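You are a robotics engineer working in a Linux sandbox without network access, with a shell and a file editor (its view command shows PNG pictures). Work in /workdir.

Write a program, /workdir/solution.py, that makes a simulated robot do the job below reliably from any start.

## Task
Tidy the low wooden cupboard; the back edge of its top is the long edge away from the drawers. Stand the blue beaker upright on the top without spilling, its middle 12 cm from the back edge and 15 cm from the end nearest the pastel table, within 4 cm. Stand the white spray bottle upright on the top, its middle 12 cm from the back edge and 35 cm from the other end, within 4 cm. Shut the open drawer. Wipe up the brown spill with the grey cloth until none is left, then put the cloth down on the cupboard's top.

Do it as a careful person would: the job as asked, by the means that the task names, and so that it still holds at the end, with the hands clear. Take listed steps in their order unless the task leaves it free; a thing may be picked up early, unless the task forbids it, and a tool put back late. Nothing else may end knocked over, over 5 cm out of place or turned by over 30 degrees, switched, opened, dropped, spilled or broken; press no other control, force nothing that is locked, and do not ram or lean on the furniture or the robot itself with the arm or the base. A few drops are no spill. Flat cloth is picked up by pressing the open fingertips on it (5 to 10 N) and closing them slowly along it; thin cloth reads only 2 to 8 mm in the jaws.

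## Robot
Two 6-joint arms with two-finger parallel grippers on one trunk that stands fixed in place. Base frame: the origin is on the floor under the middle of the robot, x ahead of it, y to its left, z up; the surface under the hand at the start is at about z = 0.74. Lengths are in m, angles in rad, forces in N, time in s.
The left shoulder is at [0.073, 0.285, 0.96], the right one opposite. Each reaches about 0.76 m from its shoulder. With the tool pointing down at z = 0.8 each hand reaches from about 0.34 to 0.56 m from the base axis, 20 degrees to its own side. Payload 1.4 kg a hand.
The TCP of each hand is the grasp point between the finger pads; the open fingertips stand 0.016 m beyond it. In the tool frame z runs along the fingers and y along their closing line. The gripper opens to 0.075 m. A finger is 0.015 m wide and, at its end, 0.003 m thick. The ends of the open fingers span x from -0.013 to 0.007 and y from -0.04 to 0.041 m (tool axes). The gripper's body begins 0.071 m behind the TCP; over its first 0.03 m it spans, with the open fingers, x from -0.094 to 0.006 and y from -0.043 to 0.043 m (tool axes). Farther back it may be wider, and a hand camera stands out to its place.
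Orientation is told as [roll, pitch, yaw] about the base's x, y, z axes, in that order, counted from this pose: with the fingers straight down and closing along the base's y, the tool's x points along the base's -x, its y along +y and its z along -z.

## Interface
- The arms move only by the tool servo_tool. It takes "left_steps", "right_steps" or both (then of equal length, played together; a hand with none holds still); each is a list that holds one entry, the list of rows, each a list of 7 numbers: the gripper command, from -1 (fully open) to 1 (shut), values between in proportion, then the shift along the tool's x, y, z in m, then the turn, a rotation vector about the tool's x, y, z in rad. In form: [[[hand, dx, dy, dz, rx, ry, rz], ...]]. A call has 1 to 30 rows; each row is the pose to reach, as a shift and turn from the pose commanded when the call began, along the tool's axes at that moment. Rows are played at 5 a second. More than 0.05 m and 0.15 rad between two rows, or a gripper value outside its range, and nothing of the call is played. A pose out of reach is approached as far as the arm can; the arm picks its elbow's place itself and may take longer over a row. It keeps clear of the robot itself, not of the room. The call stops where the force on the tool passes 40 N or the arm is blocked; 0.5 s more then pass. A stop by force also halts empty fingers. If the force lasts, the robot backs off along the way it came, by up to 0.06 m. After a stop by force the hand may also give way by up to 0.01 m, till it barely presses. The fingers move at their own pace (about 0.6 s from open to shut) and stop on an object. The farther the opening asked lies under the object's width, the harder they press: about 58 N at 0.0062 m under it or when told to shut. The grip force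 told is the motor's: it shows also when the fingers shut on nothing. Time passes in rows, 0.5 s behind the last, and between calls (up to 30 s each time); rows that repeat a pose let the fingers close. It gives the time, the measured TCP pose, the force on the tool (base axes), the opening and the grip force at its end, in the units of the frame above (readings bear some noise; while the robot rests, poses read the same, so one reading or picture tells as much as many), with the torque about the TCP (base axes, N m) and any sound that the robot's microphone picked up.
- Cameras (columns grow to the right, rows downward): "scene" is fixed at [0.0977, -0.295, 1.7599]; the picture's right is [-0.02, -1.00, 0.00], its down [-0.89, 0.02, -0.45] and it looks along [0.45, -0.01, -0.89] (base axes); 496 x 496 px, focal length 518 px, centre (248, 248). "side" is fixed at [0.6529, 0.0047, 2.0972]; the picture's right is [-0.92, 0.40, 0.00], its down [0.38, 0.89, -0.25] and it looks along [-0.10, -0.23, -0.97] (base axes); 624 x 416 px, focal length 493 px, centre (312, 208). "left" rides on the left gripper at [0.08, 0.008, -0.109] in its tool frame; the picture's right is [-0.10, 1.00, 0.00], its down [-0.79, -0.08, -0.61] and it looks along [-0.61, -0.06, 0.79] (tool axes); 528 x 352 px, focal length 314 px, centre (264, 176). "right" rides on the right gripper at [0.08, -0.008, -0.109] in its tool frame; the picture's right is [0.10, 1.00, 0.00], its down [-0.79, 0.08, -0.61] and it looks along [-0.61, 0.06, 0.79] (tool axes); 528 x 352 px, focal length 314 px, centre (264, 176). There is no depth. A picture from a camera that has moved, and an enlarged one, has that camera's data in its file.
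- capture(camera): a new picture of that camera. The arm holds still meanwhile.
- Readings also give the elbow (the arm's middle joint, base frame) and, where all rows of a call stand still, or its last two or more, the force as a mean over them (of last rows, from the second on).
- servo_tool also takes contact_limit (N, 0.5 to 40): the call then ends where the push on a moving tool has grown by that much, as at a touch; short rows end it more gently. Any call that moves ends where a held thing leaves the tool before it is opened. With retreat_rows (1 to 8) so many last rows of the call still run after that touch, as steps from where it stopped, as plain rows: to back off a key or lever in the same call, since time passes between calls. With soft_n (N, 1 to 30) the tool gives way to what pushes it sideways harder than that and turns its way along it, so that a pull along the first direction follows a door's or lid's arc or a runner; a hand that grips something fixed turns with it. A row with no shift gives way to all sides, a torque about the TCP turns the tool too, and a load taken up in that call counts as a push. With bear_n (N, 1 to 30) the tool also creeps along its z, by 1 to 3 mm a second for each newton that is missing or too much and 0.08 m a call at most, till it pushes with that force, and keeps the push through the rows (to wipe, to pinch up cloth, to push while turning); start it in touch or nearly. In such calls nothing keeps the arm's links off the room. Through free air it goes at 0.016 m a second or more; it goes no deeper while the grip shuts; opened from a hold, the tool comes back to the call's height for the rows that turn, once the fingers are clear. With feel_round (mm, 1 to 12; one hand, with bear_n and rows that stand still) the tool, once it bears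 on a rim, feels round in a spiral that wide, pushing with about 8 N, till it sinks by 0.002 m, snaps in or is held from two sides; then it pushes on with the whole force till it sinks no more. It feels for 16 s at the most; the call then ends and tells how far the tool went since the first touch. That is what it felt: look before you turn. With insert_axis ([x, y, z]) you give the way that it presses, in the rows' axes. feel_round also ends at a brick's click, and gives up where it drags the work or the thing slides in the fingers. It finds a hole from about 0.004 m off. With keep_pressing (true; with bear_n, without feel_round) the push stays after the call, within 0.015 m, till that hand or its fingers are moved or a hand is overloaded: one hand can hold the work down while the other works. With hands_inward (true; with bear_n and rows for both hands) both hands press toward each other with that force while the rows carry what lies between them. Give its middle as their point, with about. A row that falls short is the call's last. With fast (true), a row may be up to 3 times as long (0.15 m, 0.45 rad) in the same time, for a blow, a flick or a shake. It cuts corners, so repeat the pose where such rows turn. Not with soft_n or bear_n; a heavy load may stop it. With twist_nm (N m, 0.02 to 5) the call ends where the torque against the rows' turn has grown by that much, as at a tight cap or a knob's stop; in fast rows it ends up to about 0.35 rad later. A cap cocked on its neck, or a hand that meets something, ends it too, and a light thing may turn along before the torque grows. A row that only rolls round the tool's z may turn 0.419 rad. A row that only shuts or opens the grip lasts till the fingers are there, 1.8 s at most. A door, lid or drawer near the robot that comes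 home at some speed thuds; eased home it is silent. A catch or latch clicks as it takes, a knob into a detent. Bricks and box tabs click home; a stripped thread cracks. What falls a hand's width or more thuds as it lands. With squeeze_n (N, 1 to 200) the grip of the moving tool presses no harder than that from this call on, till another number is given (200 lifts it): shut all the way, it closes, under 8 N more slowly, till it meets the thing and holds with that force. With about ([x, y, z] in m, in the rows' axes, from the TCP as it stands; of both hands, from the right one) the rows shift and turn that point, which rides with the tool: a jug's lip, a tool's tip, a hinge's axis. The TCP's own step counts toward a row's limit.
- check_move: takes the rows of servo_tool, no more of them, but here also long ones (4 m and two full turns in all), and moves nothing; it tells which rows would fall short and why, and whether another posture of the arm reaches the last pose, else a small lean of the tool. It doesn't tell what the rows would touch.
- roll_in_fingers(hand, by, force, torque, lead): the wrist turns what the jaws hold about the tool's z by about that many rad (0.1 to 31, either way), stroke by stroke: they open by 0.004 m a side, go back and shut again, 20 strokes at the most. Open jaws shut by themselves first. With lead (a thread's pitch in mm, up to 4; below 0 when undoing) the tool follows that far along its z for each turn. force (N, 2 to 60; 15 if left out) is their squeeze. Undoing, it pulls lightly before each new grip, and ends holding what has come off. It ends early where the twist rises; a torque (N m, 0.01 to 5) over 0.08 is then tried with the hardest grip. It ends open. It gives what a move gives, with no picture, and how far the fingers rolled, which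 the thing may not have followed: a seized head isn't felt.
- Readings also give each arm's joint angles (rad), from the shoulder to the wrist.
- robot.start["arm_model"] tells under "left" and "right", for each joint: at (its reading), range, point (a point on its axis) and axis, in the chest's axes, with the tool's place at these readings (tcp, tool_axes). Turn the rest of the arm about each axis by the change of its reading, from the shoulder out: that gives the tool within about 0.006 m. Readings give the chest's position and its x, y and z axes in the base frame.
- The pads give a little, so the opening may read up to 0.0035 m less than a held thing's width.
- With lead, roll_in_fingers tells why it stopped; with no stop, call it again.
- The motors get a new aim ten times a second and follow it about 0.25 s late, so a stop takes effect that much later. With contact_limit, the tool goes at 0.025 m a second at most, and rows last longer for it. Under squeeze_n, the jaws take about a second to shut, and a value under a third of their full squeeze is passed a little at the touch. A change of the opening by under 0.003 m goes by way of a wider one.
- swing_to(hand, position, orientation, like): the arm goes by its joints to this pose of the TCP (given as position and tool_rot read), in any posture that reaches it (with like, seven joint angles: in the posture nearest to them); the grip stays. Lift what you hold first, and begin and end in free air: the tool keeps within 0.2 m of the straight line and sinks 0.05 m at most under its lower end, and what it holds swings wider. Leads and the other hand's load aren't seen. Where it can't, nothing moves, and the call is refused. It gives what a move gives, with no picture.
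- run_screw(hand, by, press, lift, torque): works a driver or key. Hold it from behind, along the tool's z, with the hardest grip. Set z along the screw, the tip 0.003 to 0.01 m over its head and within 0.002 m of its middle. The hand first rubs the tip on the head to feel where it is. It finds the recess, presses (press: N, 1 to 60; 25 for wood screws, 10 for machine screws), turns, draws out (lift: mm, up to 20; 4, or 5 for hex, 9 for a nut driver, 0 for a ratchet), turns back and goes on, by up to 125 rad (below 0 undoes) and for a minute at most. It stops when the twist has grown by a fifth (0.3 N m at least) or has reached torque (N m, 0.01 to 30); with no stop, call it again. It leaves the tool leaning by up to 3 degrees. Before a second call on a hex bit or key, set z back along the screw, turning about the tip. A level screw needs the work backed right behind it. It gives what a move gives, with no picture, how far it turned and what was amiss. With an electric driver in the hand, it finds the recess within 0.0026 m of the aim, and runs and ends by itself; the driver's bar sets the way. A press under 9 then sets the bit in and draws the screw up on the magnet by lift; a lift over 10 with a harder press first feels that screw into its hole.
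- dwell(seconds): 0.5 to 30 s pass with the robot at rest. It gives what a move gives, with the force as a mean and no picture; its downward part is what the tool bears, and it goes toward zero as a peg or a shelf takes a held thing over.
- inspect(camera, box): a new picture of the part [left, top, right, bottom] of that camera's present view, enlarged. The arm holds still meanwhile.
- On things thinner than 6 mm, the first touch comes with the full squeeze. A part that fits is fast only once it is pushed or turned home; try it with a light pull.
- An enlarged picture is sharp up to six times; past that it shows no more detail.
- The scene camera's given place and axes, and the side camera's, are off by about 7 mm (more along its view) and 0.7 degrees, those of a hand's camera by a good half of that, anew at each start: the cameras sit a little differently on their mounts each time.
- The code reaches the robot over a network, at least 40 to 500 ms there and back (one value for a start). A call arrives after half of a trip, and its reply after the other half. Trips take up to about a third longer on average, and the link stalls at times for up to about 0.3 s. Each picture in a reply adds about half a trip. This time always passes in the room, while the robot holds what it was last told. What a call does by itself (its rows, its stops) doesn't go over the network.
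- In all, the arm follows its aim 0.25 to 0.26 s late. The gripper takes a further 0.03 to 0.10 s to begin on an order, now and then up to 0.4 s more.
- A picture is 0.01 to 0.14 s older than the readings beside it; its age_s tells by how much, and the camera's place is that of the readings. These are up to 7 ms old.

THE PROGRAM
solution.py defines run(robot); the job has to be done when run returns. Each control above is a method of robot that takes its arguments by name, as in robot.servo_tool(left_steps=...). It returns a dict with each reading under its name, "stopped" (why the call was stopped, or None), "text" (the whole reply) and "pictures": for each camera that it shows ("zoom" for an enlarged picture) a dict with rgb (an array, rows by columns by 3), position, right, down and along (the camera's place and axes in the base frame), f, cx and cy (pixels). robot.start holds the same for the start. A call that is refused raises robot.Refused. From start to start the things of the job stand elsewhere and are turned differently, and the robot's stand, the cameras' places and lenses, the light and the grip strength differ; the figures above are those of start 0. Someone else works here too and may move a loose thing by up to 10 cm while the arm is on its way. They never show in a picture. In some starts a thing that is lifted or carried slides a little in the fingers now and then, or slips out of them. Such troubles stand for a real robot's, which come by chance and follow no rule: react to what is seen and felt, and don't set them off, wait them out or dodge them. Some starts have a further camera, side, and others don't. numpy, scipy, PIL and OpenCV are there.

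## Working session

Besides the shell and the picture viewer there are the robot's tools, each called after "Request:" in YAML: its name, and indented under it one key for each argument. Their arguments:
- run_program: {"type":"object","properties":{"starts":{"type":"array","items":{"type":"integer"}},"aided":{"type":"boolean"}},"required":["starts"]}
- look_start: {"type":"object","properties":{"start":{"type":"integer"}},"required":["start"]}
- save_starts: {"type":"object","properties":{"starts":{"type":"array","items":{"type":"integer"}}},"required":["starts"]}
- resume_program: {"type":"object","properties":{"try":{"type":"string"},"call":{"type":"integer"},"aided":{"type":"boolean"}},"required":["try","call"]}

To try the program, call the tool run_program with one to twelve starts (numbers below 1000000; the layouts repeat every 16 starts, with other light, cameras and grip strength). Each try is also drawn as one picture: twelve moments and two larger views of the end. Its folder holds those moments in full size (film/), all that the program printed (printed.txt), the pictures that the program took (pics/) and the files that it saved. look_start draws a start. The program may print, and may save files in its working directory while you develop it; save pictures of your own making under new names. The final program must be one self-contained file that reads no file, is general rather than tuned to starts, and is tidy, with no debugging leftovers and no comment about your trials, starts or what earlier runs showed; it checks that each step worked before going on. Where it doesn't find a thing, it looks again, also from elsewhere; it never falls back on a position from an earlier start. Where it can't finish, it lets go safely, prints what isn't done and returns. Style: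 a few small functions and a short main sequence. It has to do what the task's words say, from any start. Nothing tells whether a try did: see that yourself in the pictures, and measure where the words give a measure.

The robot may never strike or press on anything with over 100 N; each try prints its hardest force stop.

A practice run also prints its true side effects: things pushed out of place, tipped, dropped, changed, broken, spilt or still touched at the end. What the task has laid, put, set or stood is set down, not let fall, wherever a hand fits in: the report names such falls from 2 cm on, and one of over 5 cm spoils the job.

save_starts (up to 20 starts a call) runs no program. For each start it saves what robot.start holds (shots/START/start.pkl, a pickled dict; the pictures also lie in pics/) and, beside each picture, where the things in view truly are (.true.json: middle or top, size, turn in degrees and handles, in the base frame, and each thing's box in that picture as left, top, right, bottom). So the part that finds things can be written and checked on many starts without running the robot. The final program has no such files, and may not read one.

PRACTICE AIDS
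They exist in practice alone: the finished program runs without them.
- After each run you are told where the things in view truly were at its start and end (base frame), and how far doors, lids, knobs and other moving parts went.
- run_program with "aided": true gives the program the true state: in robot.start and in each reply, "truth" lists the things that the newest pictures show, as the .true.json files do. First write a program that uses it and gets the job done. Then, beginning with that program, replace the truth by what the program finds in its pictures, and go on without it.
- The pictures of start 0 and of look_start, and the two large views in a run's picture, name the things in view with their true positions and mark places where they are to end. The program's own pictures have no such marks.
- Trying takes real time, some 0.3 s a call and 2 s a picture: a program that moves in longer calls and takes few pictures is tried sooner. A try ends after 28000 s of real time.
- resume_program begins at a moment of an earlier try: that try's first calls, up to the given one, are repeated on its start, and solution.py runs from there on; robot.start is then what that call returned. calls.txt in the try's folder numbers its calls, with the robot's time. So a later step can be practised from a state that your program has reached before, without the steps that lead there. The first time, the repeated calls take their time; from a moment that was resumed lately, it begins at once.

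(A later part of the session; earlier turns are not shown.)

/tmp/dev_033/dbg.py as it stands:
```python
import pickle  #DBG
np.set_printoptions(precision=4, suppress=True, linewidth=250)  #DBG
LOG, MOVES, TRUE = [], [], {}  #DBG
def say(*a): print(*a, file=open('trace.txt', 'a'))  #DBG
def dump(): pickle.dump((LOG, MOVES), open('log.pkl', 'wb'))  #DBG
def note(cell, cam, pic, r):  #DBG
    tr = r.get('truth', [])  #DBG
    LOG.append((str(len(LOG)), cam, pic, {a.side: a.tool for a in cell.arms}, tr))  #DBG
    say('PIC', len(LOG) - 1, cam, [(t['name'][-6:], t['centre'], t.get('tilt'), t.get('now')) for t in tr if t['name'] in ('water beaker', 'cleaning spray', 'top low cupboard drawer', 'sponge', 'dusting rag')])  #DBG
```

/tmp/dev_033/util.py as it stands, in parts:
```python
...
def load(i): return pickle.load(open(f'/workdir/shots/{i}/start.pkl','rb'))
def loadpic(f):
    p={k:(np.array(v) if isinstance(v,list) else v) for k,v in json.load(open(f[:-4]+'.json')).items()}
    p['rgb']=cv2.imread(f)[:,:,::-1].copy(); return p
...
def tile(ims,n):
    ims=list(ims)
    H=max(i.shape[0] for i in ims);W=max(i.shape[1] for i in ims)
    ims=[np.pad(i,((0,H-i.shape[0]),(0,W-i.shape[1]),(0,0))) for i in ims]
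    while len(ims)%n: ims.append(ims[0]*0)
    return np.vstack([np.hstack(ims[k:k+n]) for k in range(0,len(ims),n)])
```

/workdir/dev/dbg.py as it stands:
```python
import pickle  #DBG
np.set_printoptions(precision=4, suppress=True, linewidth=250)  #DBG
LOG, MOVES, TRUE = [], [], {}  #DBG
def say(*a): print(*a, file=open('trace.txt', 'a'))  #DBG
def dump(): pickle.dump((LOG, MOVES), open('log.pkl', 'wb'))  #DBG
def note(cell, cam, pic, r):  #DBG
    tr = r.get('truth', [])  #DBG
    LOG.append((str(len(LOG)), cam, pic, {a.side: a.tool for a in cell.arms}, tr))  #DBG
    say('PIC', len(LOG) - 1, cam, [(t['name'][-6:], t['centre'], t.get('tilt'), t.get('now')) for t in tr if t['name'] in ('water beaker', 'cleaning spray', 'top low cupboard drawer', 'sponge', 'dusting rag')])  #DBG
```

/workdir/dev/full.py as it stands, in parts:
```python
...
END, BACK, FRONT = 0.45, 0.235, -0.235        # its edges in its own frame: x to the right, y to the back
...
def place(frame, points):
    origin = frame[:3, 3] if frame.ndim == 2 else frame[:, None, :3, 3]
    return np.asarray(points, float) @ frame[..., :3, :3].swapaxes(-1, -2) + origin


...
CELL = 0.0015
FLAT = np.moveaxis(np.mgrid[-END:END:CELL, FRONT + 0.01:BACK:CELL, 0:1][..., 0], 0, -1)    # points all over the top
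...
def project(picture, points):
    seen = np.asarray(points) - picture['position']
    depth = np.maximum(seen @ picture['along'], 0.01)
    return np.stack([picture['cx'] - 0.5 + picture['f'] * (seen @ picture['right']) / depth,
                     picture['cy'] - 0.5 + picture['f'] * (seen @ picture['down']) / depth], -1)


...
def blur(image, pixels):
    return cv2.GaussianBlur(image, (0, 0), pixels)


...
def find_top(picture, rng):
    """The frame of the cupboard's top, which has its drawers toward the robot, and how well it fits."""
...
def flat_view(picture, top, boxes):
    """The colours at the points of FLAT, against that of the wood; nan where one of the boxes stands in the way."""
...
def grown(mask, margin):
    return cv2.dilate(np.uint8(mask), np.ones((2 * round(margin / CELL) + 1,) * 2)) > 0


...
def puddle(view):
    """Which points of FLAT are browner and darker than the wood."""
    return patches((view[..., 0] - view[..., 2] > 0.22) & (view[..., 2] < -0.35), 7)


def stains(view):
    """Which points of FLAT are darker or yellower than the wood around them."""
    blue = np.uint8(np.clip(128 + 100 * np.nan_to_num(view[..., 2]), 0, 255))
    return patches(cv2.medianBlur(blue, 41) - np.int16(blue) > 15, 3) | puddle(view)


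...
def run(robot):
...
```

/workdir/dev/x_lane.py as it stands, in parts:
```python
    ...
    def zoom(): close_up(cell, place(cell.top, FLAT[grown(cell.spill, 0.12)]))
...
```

Request:
run_program:
  starts: [128,130,131,132,133,134,135,137,138,139,142,143]

```text
start 128: the program ran to its end; ended at 366 s after 130 calls; force stops 0; side effects: none; picture: runs/038_start128/film.png
truly, at the start (base frame, m): water beaker middle [0.464, -0.585, 0.805], turned 99.0 degrees; low cupboard top top [0.506, -0.364, 0.74], turned -135.0 degrees; cleaning spray middle [0.787, -0.207, 0.875], turned 121.0 degrees; top low cupboard drawer middle [0.371, -0.23, 0.355], slid to 0.1 (shut 0.0, open 0.365); dusting rag middle [0.637, -0.102, 0.743]; sponge middle [0.385, -0.421, 0.756]; lid middle [-0.065, -0.772, 0.877], turned -135.0 degrees; spare rice jar middle [-0.065, -0.772, 0.807], turned -135.0 degrees; right low cupboard door middle [0.181, -0.355, 0.61], turned to 0.0 degrees (shut 0.0, open 108.0); left low cupboard door middle [0.496, -0.039, 0.61], turned to 0.0 degrees (shut 0.0, open 108.0)
truly, at the end (base frame, m): water beaker middle [0.389, -0.639, 0.805], turned 103.0 degrees; low cupboard top top [0.506, -0.364, 0.74], turned -135.0 degrees; cleaning spray middle [0.638, -0.368, 0.875], turned 151.0 degrees; top low cupboard drawer middle [0.442, -0.301, 0.355], slid to -0.0 (shut 0.0, open 0.365); dusting rag middle [0.599, -0.166, 0.756]; lid middle [-0.065, -0.772, 0.877], turned -135.0 degrees; spare rice jar middle [-0.065, -0.772, 0.807], turned -135.0 degrees
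truly, parts that move: top low cupboard drawer slides from 0 (shut) to 365 (open) mm: 100 at the start, -0 to 100 on the way, -0 at the end; right low cupboard door turns from 0 (shut) to 108 (open) degrees: 0 at the start, 0 to 0 on the way, 0 at the end; left low cupboard door turns from 0 (shut) to 108 (open) degrees: 0 at the start, 0 to 0 on the way, 0 at the end; cleaning spray trigger turns from 0 (shut) to 20 (open) degrees: -0 at the start, -0 to -0 on the way, -0 at the end
Done: stand the beaker at its place
Done: stand the bottle at its place
Done: shut the drawer
Done: wipe up the spill and put the cloth down

start 130: the program ran to its end; ended at 463 s after 162 calls; force stops 0; side effects: none; picture: runs/038_start130/film.png
truly, at the start (base frame, m): water beaker middle [0.509, -0.489, 0.805], turned -16.0 degrees; low cupboard top top [0.576, -0.293, 0.74], turned -135.0 degrees; cleaning spray middle [0.794, -0.265, 0.875], turned -9.0 degrees; top low cupboard drawer middle [0.442, -0.159, 0.355], slid to 0.1 (shut 0.0, open 0.365); dusting rag middle [0.708, -0.031, 0.743]; lid middle [0.006, -0.701, 0.877], turned -135.0 degrees; sponge middle [0.342, -0.465, 0.756]; spare rice jar middle [0.006, -0.701, 0.807], turned -135.0 degrees; lid middle [-0.049, -0.813, 0.852], turned -135.0 degrees; rice bath jar middle [-0.049, -0.813, 0.794], turned -135.0 degrees
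truly, at the end (base frame, m): water beaker middle [0.444, -0.577, 0.805], turned -32.0 degrees; low cupboard top top [0.576, -0.293, 0.74], turned -135.0 degrees; cleaning spray middle [0.719, -0.294, 0.875], turned -1.0 degrees; top low cupboard drawer middle [0.513, -0.23, 0.355], slid to -0.0 (shut 0.0, open 0.365); dusting rag middle [0.673, -0.064, 0.752]
truly, parts that move: top low cupboard drawer slides from 0 (shut) to 365 (open) mm: 100 at the start, -0 to 100 on the way, -0 at the end; cleaning spray trigger turns from 0 (shut) to 20 (open) degrees: -0 at the start, -0 to -0 on the way, -0 at the end; right low cupboard door turns from 0 (shut) to 108 (open) degrees: 0 at the start, 0 to 0 on the way, -0 at the end; left low cupboard door turns from 0 (shut) to 108 (open) degrees: 0 at the start, 0 to 0 on the way, 0 at the end
Done: stand the beaker at its place
Done: stand the bottle at its place
Done: shut the drawer
Done: wipe up the spill and put the cloth down

start 131: the program ran to its end; ended at 308 s after 122 calls; force stops 0; side effects: none; picture: runs/038_start131/film.png
truly, at the start (base frame, m): water beaker middle [0.549, -0.459, 0.805], turned -172.0 degrees; low cupboard top top [0.576, -0.293, 0.74], turned -135.0 degrees; cleaning spray middle [0.816, -0.276, 0.875], turned 155.0 degrees; top low cupboard drawer middle [0.442, -0.159, 0.355], slid to 0.1 (shut 0.0, open 0.365); dusting rag middle [0.708, -0.031, 0.743]; lid middle [0.006, -0.701, 0.877], turned -135.0 degrees; sponge middle [0.337, -0.47, 0.756]; spare rice jar middle [0.006, -0.701, 0.807], turned -135.0 degrees; lid middle [-0.049, -0.813, 0.852], turned -135.0 degrees; rice bath jar middle [-0.049, -0.813, 0.794], turned -135.0 degrees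; grimy pastel middle [-0.134, -0.672, 0.751], turned -49.0 degrees
truly, at the end (base frame, m): water beaker middle [0.43, -0.581, 0.805], turned 166.0 degrees; low cupboard top top [0.576, -0.293, 0.74], turned -135.0 degrees; cleaning spray middle [0.719, -0.309, 0.875], turned 161.0 degrees; top low cupboard drawer middle [0.513, -0.23, 0.355], slid to -0.0 (shut 0.0, open 0.365); dusting rag middle [0.677, -0.074, 0.754]
truly, parts that move: top low cupboard drawer slides from 0 (shut) to 365 (open) mm: 100 at the start, -0 to 100 on the way, -0 at the end; cleaning spray trigger turns from 0 (shut) to 20 (open) degrees: -0 at the start, -0 to -0 on the way, -0 at the end; right low cupboard door turns from 0 (shut) to 108 (open) degrees: 0 at the start, 0 to 0 on the way, 0 at the end; left low cupboard door turns from 0 (shut) to 108 (open) degrees: 0 at the start, 0 to 0 on the way, 0 at the end; bottom low cupboard drawer slides from 0 (shut) to 365 (open) mm: 0 at the start, 0 to 0 on the way, 0 at the end
Done: stand the beaker at its place
Done: stand the bottle at its place
Done: shut the drawer
Done: wipe up the spill and put the cloth down

start 132: the program ran to its end; ended at 345 s after 122 calls; force stops 0; side effects: none; picture: runs/038_start132/film.png
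truly, at the start (base frame, m): water beaker middle [0.174, -0.652, 0.805], turned 43.0 degrees; low cupboard top top [0.3, -0.515, 0.74], turned -180.0 degrees; cleaning spray middle [0.544, -0.632, 0.875], turned -139.0 degrees; top low cupboard drawer middle [0.3, -0.325, 0.355], slid to 0.1 (shut 0.0, open 0.365); dusting rag middle [0.578, -0.422, 0.743]; sponge middle [0.017, -0.47, 0.756]
truly, at the end (base frame, m): water beaker middle [-0.002, -0.626, 0.805], turned 22.0 degrees; low cupboard top top [0.3, -0.515, 0.74], turned -180.0 degrees; cleaning spray middle [0.397, -0.609, 0.875], turned -143.0 degrees; top low cupboard drawer middle [0.3, -0.425, 0.355], slid to -0.0 (shut 0.0, open 0.365); dusting rag middle [0.562, -0.422, 0.752]; cleaning spray trigger middle [0.426, -0.587, 0.965], turned to -0.0 degrees (shut 0.0, open 20.0)
truly, parts that move: top low cupboard drawer slides from 0 (shut) to 365 (open) mm: 100 at the start, -0 to 100 on the way, -0 at the end; cleaning spray trigger turns from 0 (shut) to 20 (open) degrees: -0 at the start, -0 to -0 on the way, -0 at the end; right low cupboard door turns from 0 (shut) to 108 (open) degrees: 0 at the start, 0 to 0 on the way, 0 at the end; left low cupboard door turns from 0 (shut) to 108 (open) degrees: 0 at the start, 0 to 0 on the way, 0 at the end; bottom low cupboard drawer slides from 0 (shut) to 365 (open) mm: 0 at the start, 0 to 0 on the way, 0 at the end
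Done: stand the beaker at its place
Done: stand the bottle at its place
Done: shut the drawer
Done: wipe up the spill and put the cloth down

start 133: the program ran to its end; ended at 428 s after 160 calls; force stops 0; side effects: none; picture: runs/038_start133/film.png
truly, at the start (base frame, m): water beaker middle [0.194, -0.591, 0.805], turned -82.0 degrees; low cupboard top top [0.3, -0.515, 0.74], turned -180.0 degrees; cleaning spray middle [0.514, -0.697, 0.875], turned 163.0 degrees; top low cupboard drawer middle [0.3, -0.325, 0.355], slid to 0.1 (shut 0.0, open 0.365); dusting rag middle [0.578, -0.422, 0.743]; sponge middle [0.005, -0.47, 0.756]; cleaning spray trigger middle [0.549, -0.708, 0.965], turned to -0.0 degrees (shut 0.0, open 20.0)
truly, at the end (base frame, m): water beaker middle [0.008, -0.624, 0.805], turned -125.0 degrees; low cupboard top top [0.3, -0.515, 0.74], turned -180.0 degrees; cleaning spray middle [0.412, -0.628, 0.875], turned 106.0 degrees; top low cupboard drawer middle [0.3, -0.425, 0.355], slid to -0.0 (shut 0.0, open 0.365); dusting rag middle [0.603, -0.43, 0.758]; sponge middle [0.005, -0.47, 0.756]
truly, parts that move: top low cupboard drawer slides from 0 (shut) to 365 (open) mm: 100 at the start, -0 to 100 on the way, -0 at the end; cleaning spray trigger turns from 0 (shut) to 20 (open) degrees: -0 at the start, -0 to -0 on the way, -0 at the end; right low cupboard door turns from 0 (shut) to 108 (open) degrees: 0 at the start, 0 to 0 on the way, 0 at the end; left low cupboard door turns from 0 (shut) to 108 (open) degrees: 0 at the start, 0 to 0 on the way, 0 at the end; bottom low cupboard drawer slides from 0 (shut) to 365 (open) mm: 0 at the start, 0 to 0 on the way, 0 at the end
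Done: stand the beaker at its place
Done: stand the bottle at its place
Done: shut the drawer
Done: wipe up the spill and put the cloth down

start 134: the program ran to its end; ended at 342 s after 133 calls; force stops 0; side effects: none; picture: runs/038_start134/film.png
truly, at the start (base frame, m): water beaker middle [0.251, -0.696, 0.805], turned -136.0 degrees; low cupboard top top [0.3, -0.515, 0.74], turned -180.0 degrees; cleaning spray middle [0.59, -0.638, 0.875], turned 19.0 degrees; top low cupboard drawer middle [0.3, -0.325, 0.355], slid to 0.1 (shut 0.0, open 0.365); dusting rag middle [0.578, -0.422, 0.743]; sponge middle [0.185, -0.47, 0.756]; cleaning spray trigger middle [0.555, -0.65, 0.965], turned to -0.0 degrees (shut 0.0, open 20.0)
truly, at the end (base frame, m): water beaker middle [0.011, -0.623, 0.805], turned -161.0 degrees; low cupboard top top [0.3, -0.515, 0.74], turned -180.0 degrees; cleaning spray middle [0.398, -0.638, 0.875], turned -45.0 degrees; top low cupboard drawer middle [0.3, -0.425, 0.355], slid to -0.0 (shut 0.0, open 0.365); dusting rag middle [0.567, -0.42, 0.749]; cleaning spray trigger middle [0.372, -0.612, 0.965], turned to -0.0 degrees (shut 0.0, open 20.0); sponge middle [0.185, -0.47, 0.756]
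truly, parts that move: top low cupboard drawer slides from 0 (shut) to 365 (open) mm: 100 at the start, -0 to 100 on the way, -0 at the end; cleaning spray trigger turns from 0 (shut) to 20 (open) degrees: -0 at the start, -0 to -0 on the way, -0 at the end; right low cupboard door turns from 0 (shut) to 108 (open) degrees: 0 at the start, 0 to 0 on the way, 0 at the end; left low cupboard door turns from 0 (shut) to 108 (open) degrees: 0 at the start, 0 to 0 on the way, 0 at the end; bottom low cupboard drawer slides from 0 (shut) to 365 (open) mm: 0 at the start, 0 to 0 on the way, 0 at the end
Done: stand the beaker at its place
Done: stand the bottle at its place
Done: shut the drawer
Done: wipe up the spill and put the cloth down

start 135: the program ran to its end; ended at 444 s after 162 calls; force stops 0; side effects: none; picture: runs/038_start135/film.png
truly, at the start (base frame, m): water beaker middle [0.764, 0.42, 0.805], turned -134.0 degrees; low cupboard top top [0.506, 0.435, 0.74], turned -45.0 degrees; cleaning spray middle [0.387, 0.731, 0.875], turned 9.0 degrees; top low cupboard drawer middle [0.371, 0.301, 0.355], slid to 0.1 (shut 0.0, open 0.365); dusting rag middle [0.243, 0.566, 0.743]; left low cupboard door middle [0.181, 0.425, 0.61], turned to 0.0 degrees (shut 0.0, open 108.0); sponge middle [0.592, 0.238, 0.756]; cleaning spray trigger middle [0.351, 0.726, 0.965], turned to -0.0 degrees (shut 0.0, open 20.0); right low cupboard door middle [0.496, 0.11, 0.61], turned to 0.0 degrees (shut 0.0, open 108.0)
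truly, at the end (base frame, m): water beaker middle [0.79, 0.29, 0.805], turned -152.0 degrees; low cupboard top top [0.506, 0.435, 0.74], turned -45.0 degrees; cleaning spray middle [0.505, 0.571, 0.875], turned 34.0 degrees; top low cupboard drawer middle [0.442, 0.371, 0.355], slid to -0.0 (shut 0.0, open 0.365); dusting rag middle [0.271, 0.54, 0.752]
truly, parts that move: top low cupboard drawer slides from 0 (shut) to 365 (open) mm: 100 at the start, -0 to 100 on the way, -0 at the end; left low cupboard door turns from 0 (shut) to 108 (open) degrees: 0 at the start, 0 to 0 on the way, 0 at the end; cleaning spray trigger turns from 0 (shut) to 20 (open) degrees: -0 at the start, -0 to -0 on the way, -0 at the end; right low cupboard door turns from 0 (shut) to 108 (open) degrees: 0 at the start, 0 to 0 on the way, 0 at the end
Trouble: row 1 steps farther than a row can; nothing moved
Done: stand the beaker at its place
Done: stand the bottle at its place
Done: shut the drawer
Done: wipe up the spill and put the cloth down

start 137: the program ran to its end; ended at 321 s after 128 calls; force stops 0; side effects: none; picture: runs/038_start137/film.png
truly, at the start (base frame, m): water beaker middle [0.699, 0.416, 0.805], turned -33.0 degrees; low cupboard top top [0.506, 0.435, 0.74], turned -45.0 degrees; cleaning spray middle [0.312, 0.791, 0.875], turned -60.0 degrees; top low cupboard drawer middle [0.371, 0.301, 0.355], slid to 0.1 (shut 0.0, open 0.365); dusting rag middle [0.243, 0.566, 0.743]; left low cupboard door middle [0.181, 0.425, 0.61], turned to 0.0 degrees (shut 0.0, open 108.0); sponge middle [0.583, 0.294, 0.756]; right low cupboard door middle [0.496, 0.11, 0.61], turned to 0.0 degrees (shut 0.0, open 108.0)
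truly, at the end (base frame, m): water beaker middle [0.795, 0.289, 0.805], turned -56.0 degrees; low cupboard top top [0.506, 0.435, 0.74], turned -45.0 degrees; cleaning spray middle [0.499, 0.582, 0.875], turned -114.0 degrees; top low cupboard drawer middle [0.442, 0.371, 0.355], slid to -0.0 (shut 0.0, open 0.365); dusting rag middle [0.249, 0.558, 0.748]
truly, parts that move: top low cupboard drawer slides from 0 (shut) to 365 (open) mm: 100 at the start, -0 to 100 on the way, -0 at the end; left low cupboard door turns from 0 (shut) to 108 (open) degrees: 0 at the start, 0 to 0 on the way, 0 at the end; right low cupboard door turns from 0 (shut) to 108 (open) degrees: 0 at the start, 0 to 0 on the way, 0 at the end
Done: stand the beaker at its place
Done: stand the bottle at its place
Done: shut the drawer
Done: wipe up the spill and put the cloth down

start 138: the program ran to its end; ended at 733 s after 332 calls; force stops 0; side effects: none; picture: runs/038_start138/film.png
truly, at the start (base frame, m): water beaker middle [0.632, -0.565, 0.805], turned -62.0 degrees; low cupboard top top [0.506, -0.435, 0.74], turned -135.0 degrees; cleaning spray middle [0.772, -0.385, 0.875], turned 63.0 degrees; top low cupboard drawer middle [0.371, -0.3, 0.355], slid to 0.1 (shut 0.0, open 0.365); dusting rag middle [0.637, -0.172, 0.743]; sponge middle [0.366, -0.51, 0.756]; right low cupboard door middle [0.181, -0.425, 0.61], turned to 0.0 degrees (shut 0.0, open 108.0); left low cupboard door middle [0.496, -0.11, 0.61], turned to 0.0 degrees (shut 0.0, open 108.0); spare rice jar middle [-0.065, -0.843, 0.807], turned -135.0 degrees
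truly, at the end (base frame, m): water beaker middle [0.368, -0.707, 0.805], turned -80.0 degrees; low cupboard top top [0.506, -0.435, 0.74], turned -135.0 degrees; cleaning spray middle [0.646, -0.441, 0.875], turned 119.0 degrees; top low cupboard drawer middle [0.442, -0.371, 0.355], slid to -0.0 (shut 0.0, open 0.365); dusting rag middle [0.634, -0.182, 0.76]
truly, parts that move: top low cupboard drawer slides from 0 (shut) to 365 (open) mm: 100 at the start, -0 to 100 on the way, -0 at the end; right low cupboard door turns from 0 (shut) to 108 (open) degrees: 0 at the start, 0 to 0 on the way, 0 at the end; left low cupboard door turns from 0 (shut) to 108 (open) degrees: 0 at the start, 0 to 0 on the way, 0 at the end; cleaning spray trigger turns from 0 (shut) to 20 (open) degrees: -0 at the start, -0 to -0 on the way, -0 at the end
Done: stand the beaker at its place
Done: stand the bottle at its place
Done: shut the drawer
Not done: wipe up the spill and put the cloth down

start 139: the program ran to its end; ended at 759 s after 313 calls; force stops 0; side effects: none; picture: runs/038_start139/film.png
truly, at the start (base frame, m): water beaker middle [0.419, -0.567, 0.805], turned 52.0 degrees; low cupboard top top [0.506, -0.435, 0.74], turned -135.0 degrees; cleaning spray middle [0.772, -0.265, 0.875], turned -132.0 degrees; top low cupboard drawer middle [0.371, -0.301, 0.355], slid to 0.1 (shut 0.0, open 0.365); dusting rag middle [0.637, -0.173, 0.743]; sponge middle [0.273, -0.604, 0.756]; lid middle [-0.065, -0.843, 0.877], turned -135.0 degrees; right low cupboard door middle [0.181, -0.425, 0.61], turned to 0.0 degrees (shut 0.0, open 108.0); spare rice jar middle [-0.065, -0.843, 0.807], turned -135.0 degrees
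truly, at the end (base frame, m): water beaker middle [0.36, -0.716, 0.805], turned 40.0 degrees; low cupboard top top [0.506, -0.435, 0.74], turned -135.0 degrees; cleaning spray middle [0.649, -0.428, 0.875], turned 176.0 degrees; top low cupboard drawer middle [0.442, -0.371, 0.355], slid to -0.0 (shut 0.0, open 0.365); dusting rag middle [0.647, -0.186, 0.761]
truly, parts that move: top low cupboard drawer slides from 0 (shut) to 365 (open) mm: 100 at the start, -0 to 100 on the way, -0 at the end; right low cupboard door turns from 0 (shut) to 108 (open) degrees: 0 at the start, 0 to 0 on the way, 0 at the end; cleaning spray trigger turns from 0 (shut) to 20 (open) degrees: -0 at the start, -0 to -0 on the way, -0 at the end; left low cupboard door turns from 0 (shut) to 108 (open) degrees: 0 at the start, 0 to 0 on the way, 0 at the end
Done: stand the beaker at its place
Done: stand the bottle at its place
Done: shut the drawer
Not done: wipe up the spill and put the cloth down

start 142: the program ran to its end; ended at 372 s after 127 calls; force stops 0; side effects: none; picture: runs/038_start142/film.png
truly, at the start (base frame, m): water beaker middle [0.157, -0.627, 0.805], turned 105.0 degrees; low cupboard top top [0.3, -0.515, 0.74], turned 180.0 degrees; cleaning spray middle [0.697, -0.602, 0.875], turned -131.0 degrees; top low cupboard drawer middle [0.3, -0.325, 0.355], slid to 0.1 (shut 0.0, open 0.365); dusting rag middle [0.578, -0.423, 0.743]; sponge middle [0.055, -0.47, 0.756]
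truly, at the end (base frame, m): water beaker middle [0.007, -0.619, 0.805], turned 77.0 degrees; low cupboard top top [0.3, -0.515, 0.74], turned 180.0 degrees; cleaning spray middle [0.4, -0.62, 0.875], turned 152.0 degrees; top low cupboard drawer middle [0.3, -0.425, 0.355], slid to -0.0 (shut 0.0, open 0.365); dusting rag middle [0.571, -0.412, 0.751]; sponge middle [0.055, -0.47, 0.756]
truly, parts that move: top low cupboard drawer slides from 0 (shut) to 365 (open) mm: 100 at the start, -0 to 100 on the way, -0 at the end; right low cupboard door turns from 0 (shut) to 108 (open) degrees: 0 at the start, 0 to 0 on the way, 0 at the end; cleaning spray trigger turns from 0 (shut) to 20 (open) degrees: -0 at the start, -0 to -0 on the way, -0 at the end; left low cupboard door turns from 0 (shut) to 108 (open) degrees: 0 at the start, 0 to 0 on the way, 0 at the end
Done: stand the beaker at its place
Done: stand the bottle at its place
Done: shut the drawer
Done: wipe up the spill and put the cloth down

start 143: the program ran to its end; ended at 515 s after 150 calls; force stops 0; side effects: none; picture: runs/038_start143/film.png
truly, at the start (base frame, m): water beaker middle [0.245, -0.687, 0.805], turned 91.0 degrees; low cupboard top top [0.3, -0.515, 0.74], turned 180.0 degrees; cleaning spray middle [0.571, -0.639, 0.875], turned 17.0 degrees; top low cupboard drawer middle [0.3, -0.325, 0.355], slid to 0.1 (shut 0.0, open 0.365); dusting rag middle [0.578, -0.423, 0.743]; sponge middle [0.1, -0.525, 0.756]
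truly, at the end (base frame, m): water beaker middle [0.009, -0.617, 0.805], turned 59.0 degrees; low cupboard top top [0.3, -0.515, 0.74], turned 180.0 degrees; cleaning spray middle [0.41, -0.619, 0.875], turned -46.0 degrees; top low cupboard drawer middle [0.3, -0.425, 0.355], slid to -0.0 (shut 0.0, open 0.365); dusting rag middle [0.575, -0.433, 0.752]
truly, parts that move: top low cupboard drawer slides from 0 (shut) to 365 (open) mm: 100 at the start, -0 to 100 on the way, -0 at the end; cleaning spray trigger turns from 0 (shut) to 20 (open) degrees: -0 at the start, -0 to -0 on the way, -0 at the end; right low cupboard door turns from 0 (shut) to 108 (open) degrees: 0 at the start, 0 to 0 on the way, 0 at the end; left low cupboard door turns from 0 (shut) to 108 (open) degrees: 0 at the start, 0 to 0 on the way, 0 at the end; bottom low cupboard drawer slides from 0 (shut) to 365 (open) mm: 0 at the start, 0 to 0 on the way, 0 at the end
Trouble: the cloth has been moved
Trouble: the cloth has been moved
Trouble: the cloth has been moved
Trouble: the cloth has been moved
Trouble: the cloth has been moved
Done: stand the beaker at its place
Done: stand the bottle at its place
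Done: shut the drawer
Not done: wipe up the spill and put the cloth down
```

```bash
cd /workdir/dev; export OMP_NUM_THREADS=1; for s in 138 139 143; do ls ../runs/038_start$s/pics | grep zoom.png | tr '\n' ' '; echo; done; cat > zs.py <<'E'
"""zs.py run... -> all zooms"""
import sys,glob,cv2,numpy as np
from util import tile
ims=[]
for f in sys.argv[1:]:
    fs=sorted(glob.glob(f'/workdir/runs/{f}/pics/*zoom.png'))
    for p in fs[:2]+fs[-1:]:
        im=cv2.resize(cv2.imread(p),(496,496)); cv2.putText(im,f[4:]+' '+p[-12:-9],(2,490),0,0.6,(0,255,255),1); ims.append(im)
cv2.imwrite('v.png',tile(ims,3))
E
python zs.py 038_start138 038_start139 038_start143
```

```text
144_zoom.png 186_zoom.png 228_zoom.png 269_zoom.png 311_zoom.png 357_zoom.png 
143_zoom.png 181_zoom.png 219_zoom.png 257_zoom.png 297_zoom.png 338_zoom.png 
140_zoom.png 146_zoom.png 152_zoom.png 158_zoom.png 166_zoom.png 172_zoom.png 
```

View /workdir/dev/v.png

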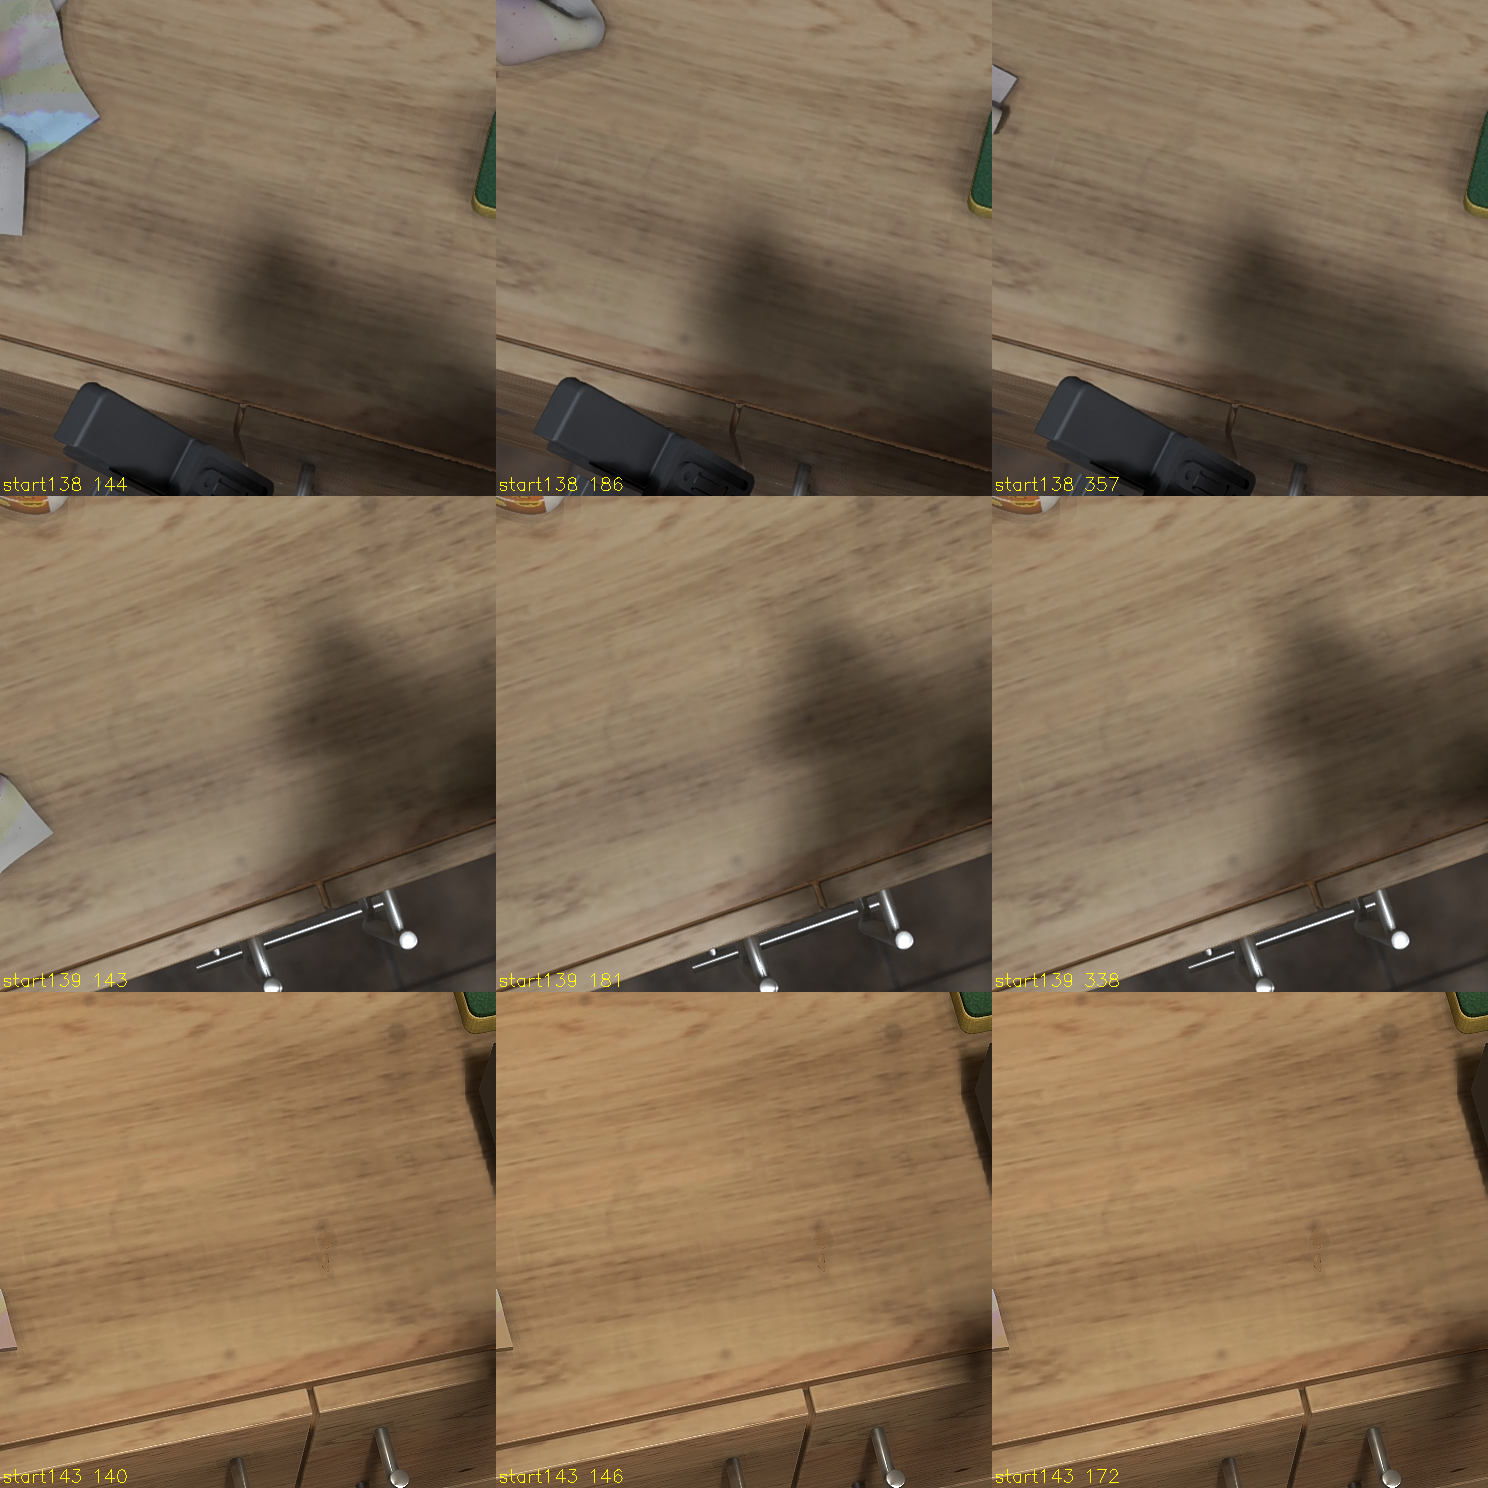

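```bash
cd /workdir/dev; export OMP_NUM_THREADS=1; cat util.py | head -40; cat ../runs/038_start143/pics/140_zoom.json; ls ../runs/038_start135/pics | grep png | tr '\n' ' '; cat ../runs/038_start135/calls.txt | tr '\n' ';' | cut -c1-4000
```

```text
import pickle,json,numpy as np,cv2
from truth import truth,frame
np.set_printoptions(precision=4,suppress=True,linewidth=200)
def load(i): return pickle.load(open(f'/workdir/shots/{i}/start.pkl','rb'))
def loadpic(f):
    p={k:(np.array(v) if isinstance(v,list) else v) for k,v in json.load(open(f[:-4]+'.json')).items()}
    p['rgb']=cv2.imread(f)[:,:,::-1].copy(); return p
def proj(p,X):
    c=np.asarray(X,float)-p['position']; z=c@p['along']
    return np.stack([p['cx']+p['f']*(c@p['right'])/z,p['cy']+p['f']*(c@p['down'])/z],-1)
def ray(p,xy):
    xy=np.asarray(xy,float)
    return p['along']+((xy[...,0:1]-p['cx'])*p['right']+(xy[...,1:2]-p['cy'])*p['down'])/p['f']
def rect(p,o,a,b,ra,rb,res,grid=0.05):
    A=np.arange(ra[0],ra[1],res);B=np.arange(rb[1],rb[0],-res)
    X=np.array(o)+A[None,:,None]*np.array(a)+B[:,None,None]*np.array(b)
    m=(proj(p,X)-0.5).astype(np.float32)
    im=cv2.remap(np.ascontiguousarray(p['rgb'][:,:,::-1]),m[...,0],m[...,1],cv2.INTER_CUBIC)
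    if grid:
        ov=im.copy()
        for g in np.arange(np.ceil(ra[0]/grid),ra[1]/grid):
            x=int(round((g*grid-ra[0])/res)); cv2.line(ov,(x,0),(x,im.shape[0]),(0,255,0),1)
            if g%2==0: cv2.putText(im,f'{g*grid:.2f}',(x-12,10),0,0.35,(0,255,255),1);cv2.putText(ov,f'{g*grid:.2f}',(x-12,10),0,0.35,(0,255,255),1)
        for g in np.arange(np.ceil(rb[0]/grid),rb[1]/grid):
            y=int(round((rb[1]-g*grid)/res)); cv2.line(ov,(0,y),(im.shape[1],y),(0,255,0),1)
            if g%2==0: cv2.putText(im,f'{g*grid:.2f}',(0,y+3),0,0.35,(0,255,255),1);cv2.putText(ov,f'{g*grid:.2f}',(0,y+3),0,0.35,(0,255,255),1)
        im=cv2.addWeighted(im,0.75,ov,0.25,0)
    return im
def tile(ims,n):
    ims=list(ims)
    H=max(i.shape[0] for i in ims);W=max(i.shape[1] for i in ims)
    ims=[np.pad(i,((0,H-i.shape[0]),(0,W-i.shape[1]),(0,0))) for i in ims]
    while len(ims)%n: ims.append(ims[0]*0)
    return np.vstack([np.hstack(ims[k:k+n]) for k in range(0,len(ims),n)])
{"position": [0.4945, 0.0997, 2.049], "right": [-0.9753, 0.2208, 0.0], "down": [0.2042, 0.9018, -0.381], "along": [-0.0841, -0.3716, -0.9246], "f": 2287.9, "cx": 157.8, "cy": 206.7, "age_s": 0.033}000_left.png 000_right.png 000_scene.png 000_side.png 004_scene.png 005_scene.png 006_scene.png 009_scene.png 010_left.png 017_scene.png 018_left.png 031_scene.png 032_scene.png 035_scene.png 036_left.png 041_scene.png 042_left.png 057_scene.png 058_scene.png 059_scene.png 062_scene.png 063_left.png 068_scene.png 069_left.png 081_scene.png 082_scene.png 085_scene.png 086_left.png 091_scene.png 092_left.png 105_scene.png 106_scene.png 107_scene.png 138_scene.png 139_scene.png 140_scene.png 141_scene.png 144_scene.png 182_zoom.png 183_scene.png 184_scene.png 185_scene.png 1 15.4 s servo_tool;2 19.1 s servo_tool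;3 19.2 s capture;4 30.7 s capture;5 32.4 s capture;6 50.7 s servo_tool;7 50.9 s capture;8 52.3 s capture;9 58.5 s servo_tool;10 60.1 s servo_tool;11 61.0 s servo_tool;12 61.9 s servo_tool;13 62.8 s servo_tool;14 62.9 s capture;15 64.7 s capture;16 69.4 s servo_tool;17 70.2 s servo_tool;18 71.9 s servo_tool;19 73.3 s servo_tool;20 78.7 s servo_tool;21 79.7 s servo_tool;22 81.1 s servo_tool;23 83.0 s servo_tool;24 88.5 s servo_tool;25 88.6 s capture;26 90.4 s capture;27 108.4 s servo_tool;28 108.6 s capture;29 110.2 s capture;30 115.3 s servo_tool;31 116.9 s servo_tool;32 117.8 s servo_tool;33 118.0 s capture;34 119.6 s capture;35 124.2 s servo_tool;36 125.0 s servo_tool;37 125.9 s servo_tool;38 127.5 s servo_tool;39 128.4 s servo_tool;40 129.6 s servo_tool;41 136.4 s servo_tool;42 137.3 s servo_tool;43 139.4 s servo_tool;44 141.3 s servo_tool;45 146.4 s servo_tool;46 146.5 s capture;47 148.1 s capture;48 154.8 s capture;49 175.4 s servo_tool;50 175.6 s capture;51 182.3 s capture;52 188.3 s servo_tool;53 189.8 s servo_tool;54 190.7 s servo_tool;55 190.8 s capture;56 197.8 s capture;57 203.8 s servo_tool;58 205.9 s servo_tool;59 207.7 s servo_tool;60 211.6 s servo_tool;61 213.2 s servo_tool;62 214.2 s servo_tool;63 216.1 s servo_tool;64 221.9 s servo_tool;65 222.1 s capture;66 229.1 s capture;67 246.9 s servo_tool;68 247.0 s capture;69 253.4 s capture;70 259.1 s servo_tool;71 260.6 s servo_tool;72 261.4 s servo_tool;73 261.6 s capture;74 268.3 s capture;75 274.3 s servo_tool;76 276.3 s servo_tool;77 277.2 s servo_tool;78 278.9 s servo_tool;79 282.9 s servo_tool;80 289.7 s servo_tool;81 290.6 s servo_tool;82 291.6 s servo_tool;83 293.5 s servo_tool;84 299.8 s servo_tool;85 299.9 s capture;86 306.2 s capture;87 306.4 s capture;88 326.6 s servo_tool;89 327.5 s servo_tool;90 328.3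 s servo_tool;91 329.4 s servo_tool;92 330.6 s servo_tool;93 331.7 s servo_tool;94 332.8 s servo_tool;95 333.8 s servo_tool;96 334.7 s servo_tool;97 335.8 s servo_tool;98 336.9 s servo_tool;99 338.0 s servo_tool;100 339.1 s servo_tool;101 340.1 s servo_tool;102 341.0 s servo_tool;103 341.9 s servo_tool;104 342.8 s servo_tool;105 343.7 s servo_tool;106 344.5 s servo_tool;107 345.6 s servo_tool;108 346.6 s servo_tool;109 347.7 s servo_tool;110 348.8 s servo_tool;111 349.9 s servo_tool;112 351.1 s servo_tool;113 353.4 s servo_tool;114 360.2 s servo_tool;115 362.1 s servo_tool;116 362.2 s capture;117 362.4 s capture;118 362.7 s capture;119 371.8 s capture;120 382.7 s servo_tool;121 383.7 s servo_tool;122 383.9 s capture;123 385.1 s servo_tool;124 385.9 s servo_tool;125 387.0 s servo_tool;126 388.0 s servo_tool;127 388.9 s servo_tool;128 389.7 s servo_tool;129 397.5 s servo_tool;130 398.6 s servo_tool;131 402.2 s servo_tool;132 403.1 s servo_tool;133 403.9 s servo_tool;134 405.0 s servo_tool;135 406.0 s servo_tool;136 407.1 s servo_tool;137 408.8 s servo_tool;138 409.8 s servo_tool;139 411.6 s servo_tool;140 412.7 s servo_tool;141 414.6 s servo_tool;142 415.6 s servo_tool;143 417.5 s servo_tool;144 419.4 s servo_tool;145 421.0 s servo_tool;146 422.1 s servo_tool;147 423.8 s servo_tool;148 424.8 s servo_tool;149 426.5 s servo_tool;150 427.5 s servo_tool;151 429.2 s servo_tool;152 432.9 s servo_tool;153 434.4 s servo_tool;154 435.2 s servo_tool;155 436.5 s servo_tool;156 437.9 s servo_tool;157 441.6 s servo_tool;158 441.8 s inspect;159 442.1 s capture;160 442.4 s capture;161 443.9 s capture;
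```

```bash
cd /workdir/dev; export OMP_NUM_THREADS=1; cat > mk_z.py <<'E'
import sys,pickle,glob,os,numpy as np
exec(open('full.py').read()); exec(open('dbg.py').read())
from util import loadpic
say=lambda *a:None
rng=np.random.default_rng(0)
D=pickle.load(open('zooms.pkl','rb')) if os.path.exists('zooms.pkl') else {}
for f in sorted(sum([glob.glob(f'/workdir/runs/{r}_start*') for r in sys.argv[1:]],[])):
    k=f.split('/')[-1]
    if k in D: continue
    zs=sorted(glob.glob(f+'/pics/*zoom.png'))
    if not zs: continue
    sc=[p for p in sorted(glob.glob(f+'/pics/*scene.png'))]
    p=loadpic(sc[1]); top,_=find_top(p,rng)
    v=flat_view(p,top,[])
    c,l,s,_=cv2.connectedComponentsWithStats(np.uint8(puddle(v)))
    cand=[i for i in range(1,c) if abs(FLAT[l==i][:,0].mean())<0.06 and abs(FLAT[l==i][:,1].mean()+0.13)<0.04]
    sp=l==max(cand,key=lambda i:s[i,4])
    D[k]=(top,sp,zs); print(k,len(zs),sp.sum(),flush=True)
pickle.dump(D,open('zooms.pkl','wb'))
E
timeout 570 python mk_z.py 031 032 033 035 036 037 038 | tr '\n' ';'
```

```text
031_start10 1 2138;031_start11 1 2130;031_start14 1 2126;031_start2 1 2250;031_start4 1 2191;031_start6 1 2191;031_start7 1 2168;031_start9 1 2258;032_start17 1 1915;032_start19 1 2161;032_start21 1 2192;032_start23 1 2227;032_start24 1 2084;032_start26 1 2204;032_start28 1 2227;032_start29 1 2135;032_start30 1 2144;032_start31 1 2208;032_start36 1 2088;032_start6 1 2194;033_start112 1 2214;033_start39 1 2306;033_start41 1 2197;033_start47 1 2172;033_start50 1 2097;033_start52 1 2233;033_start56 1 2279;033_start60 1 2191;033_start67 1 2211;033_start70 1 2153;033_start81 1 2278;033_start93 1 2203;035_start0 6 2193;035_start1 2 1973;035_start10 2 2130;035_start2 6 2248;035_start47 2 2160;035_start52 2 2237;036_start0 2 2196;036_start10 2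 2136;036_start2 2 2244;036_start8 2 2139;037_start0 5 2194;037_start6 5 2185;038_start128 1 2320;038_start130 1 2094;038_start131 1 2070;038_start132 1 2108;038_start133 2 2118;038_start134 1 2117;038_start135 1 2144;038_start137 1 1999;038_start138 6 2144;038_start139 6 1862;038_start142 1 2172;038_start143 6 2216;
```

```bash
cd /workdir/dev; export OMP_NUM_THREADS=1; cat > t_z.py <<'E'
import sys,pickle,numpy as np
exec(open('full.py').read()); exec(open('dbg.py').read())
from util import loadpic,tile
D=pickle.load(open('zooms.pkl','rb'))
ims=[]
for k in D:
    if k[:3] not in sys.argv[1:]: continue
    top,sp,zs=D[k]
    for z in zs[:2] if k in('038_start133',) else zs[:1]:
        p=loadpic(z); v=flat_view(p,top,[])
        st=stains(v)&grown(sp,0.015)
        i,j=np.int32(np.argwhere(sp).mean(0))
        # fine rectified, contrast raised
        P=FLAT[i,j]+np.moveaxis(np.mgrid[-0.075:0.075:0.0004,0.06:-0.06:-0.0004,0:1][...,0],0,-1).swapaxes(0,1)
        im=cv2.remap(p['rgb'][:,:,::-1].copy(),np.float32(project(p,place(top,P))),None,cv2.INTER_CUBIC)
        L=np.log(np.float32(im)+8); L=L-blur(L,40)
        im=np.uint8(np.clip(128+400*L,0,255))
        for m,c in ((sp,(0,255,0)),(st,(0,0,255))):
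            M=cv2.remap(np.uint8(m),np.float32((P[...,1]-FLAT[0,0,1])/CELL),np.float32((P[...,0]+END)/CELL),cv2.INTER_NEAREST)
            cs,_=cv2.findContours(cv2.dilate(M,np.ones((9,9))),cv2.RETR_LIST,cv2.CHAIN_APPROX_NONE)
            for cc in cs:
                for q in cc[::4,0]: im[q[1],q[0]]=c
        cv2.putText(im,f'{k} {st.sum()}',(2,14),0,0.5,(0,255,255),1); ims.append(im)
cv2.imwrite('v.png',tile(ims,4))
E
python t_z.py 038
```

```text
(no output)
```

View /workdir/dev/v.png

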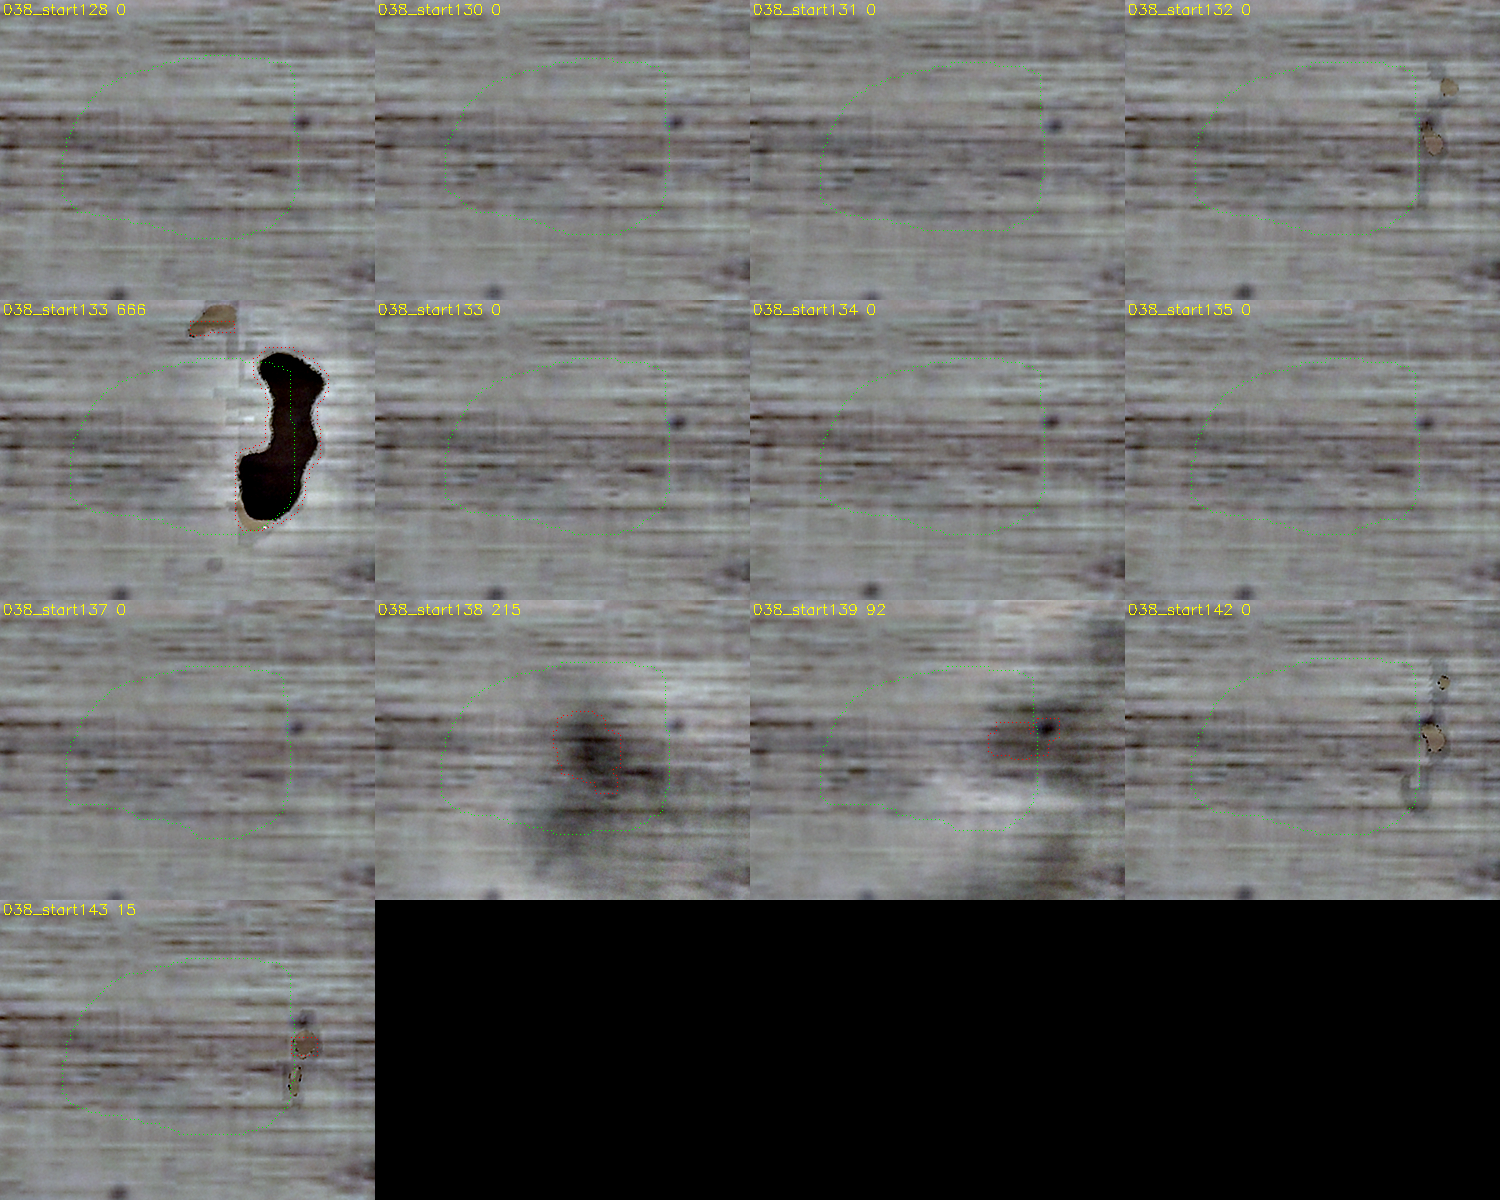

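```bash
cd /workdir/dev; export OMP_NUM_THREADS=1; sed -i 's/tile(ims,4)/tile(ims,5)/' t_z.py; python t_z.py 032 033
```

```text
(no output)
```

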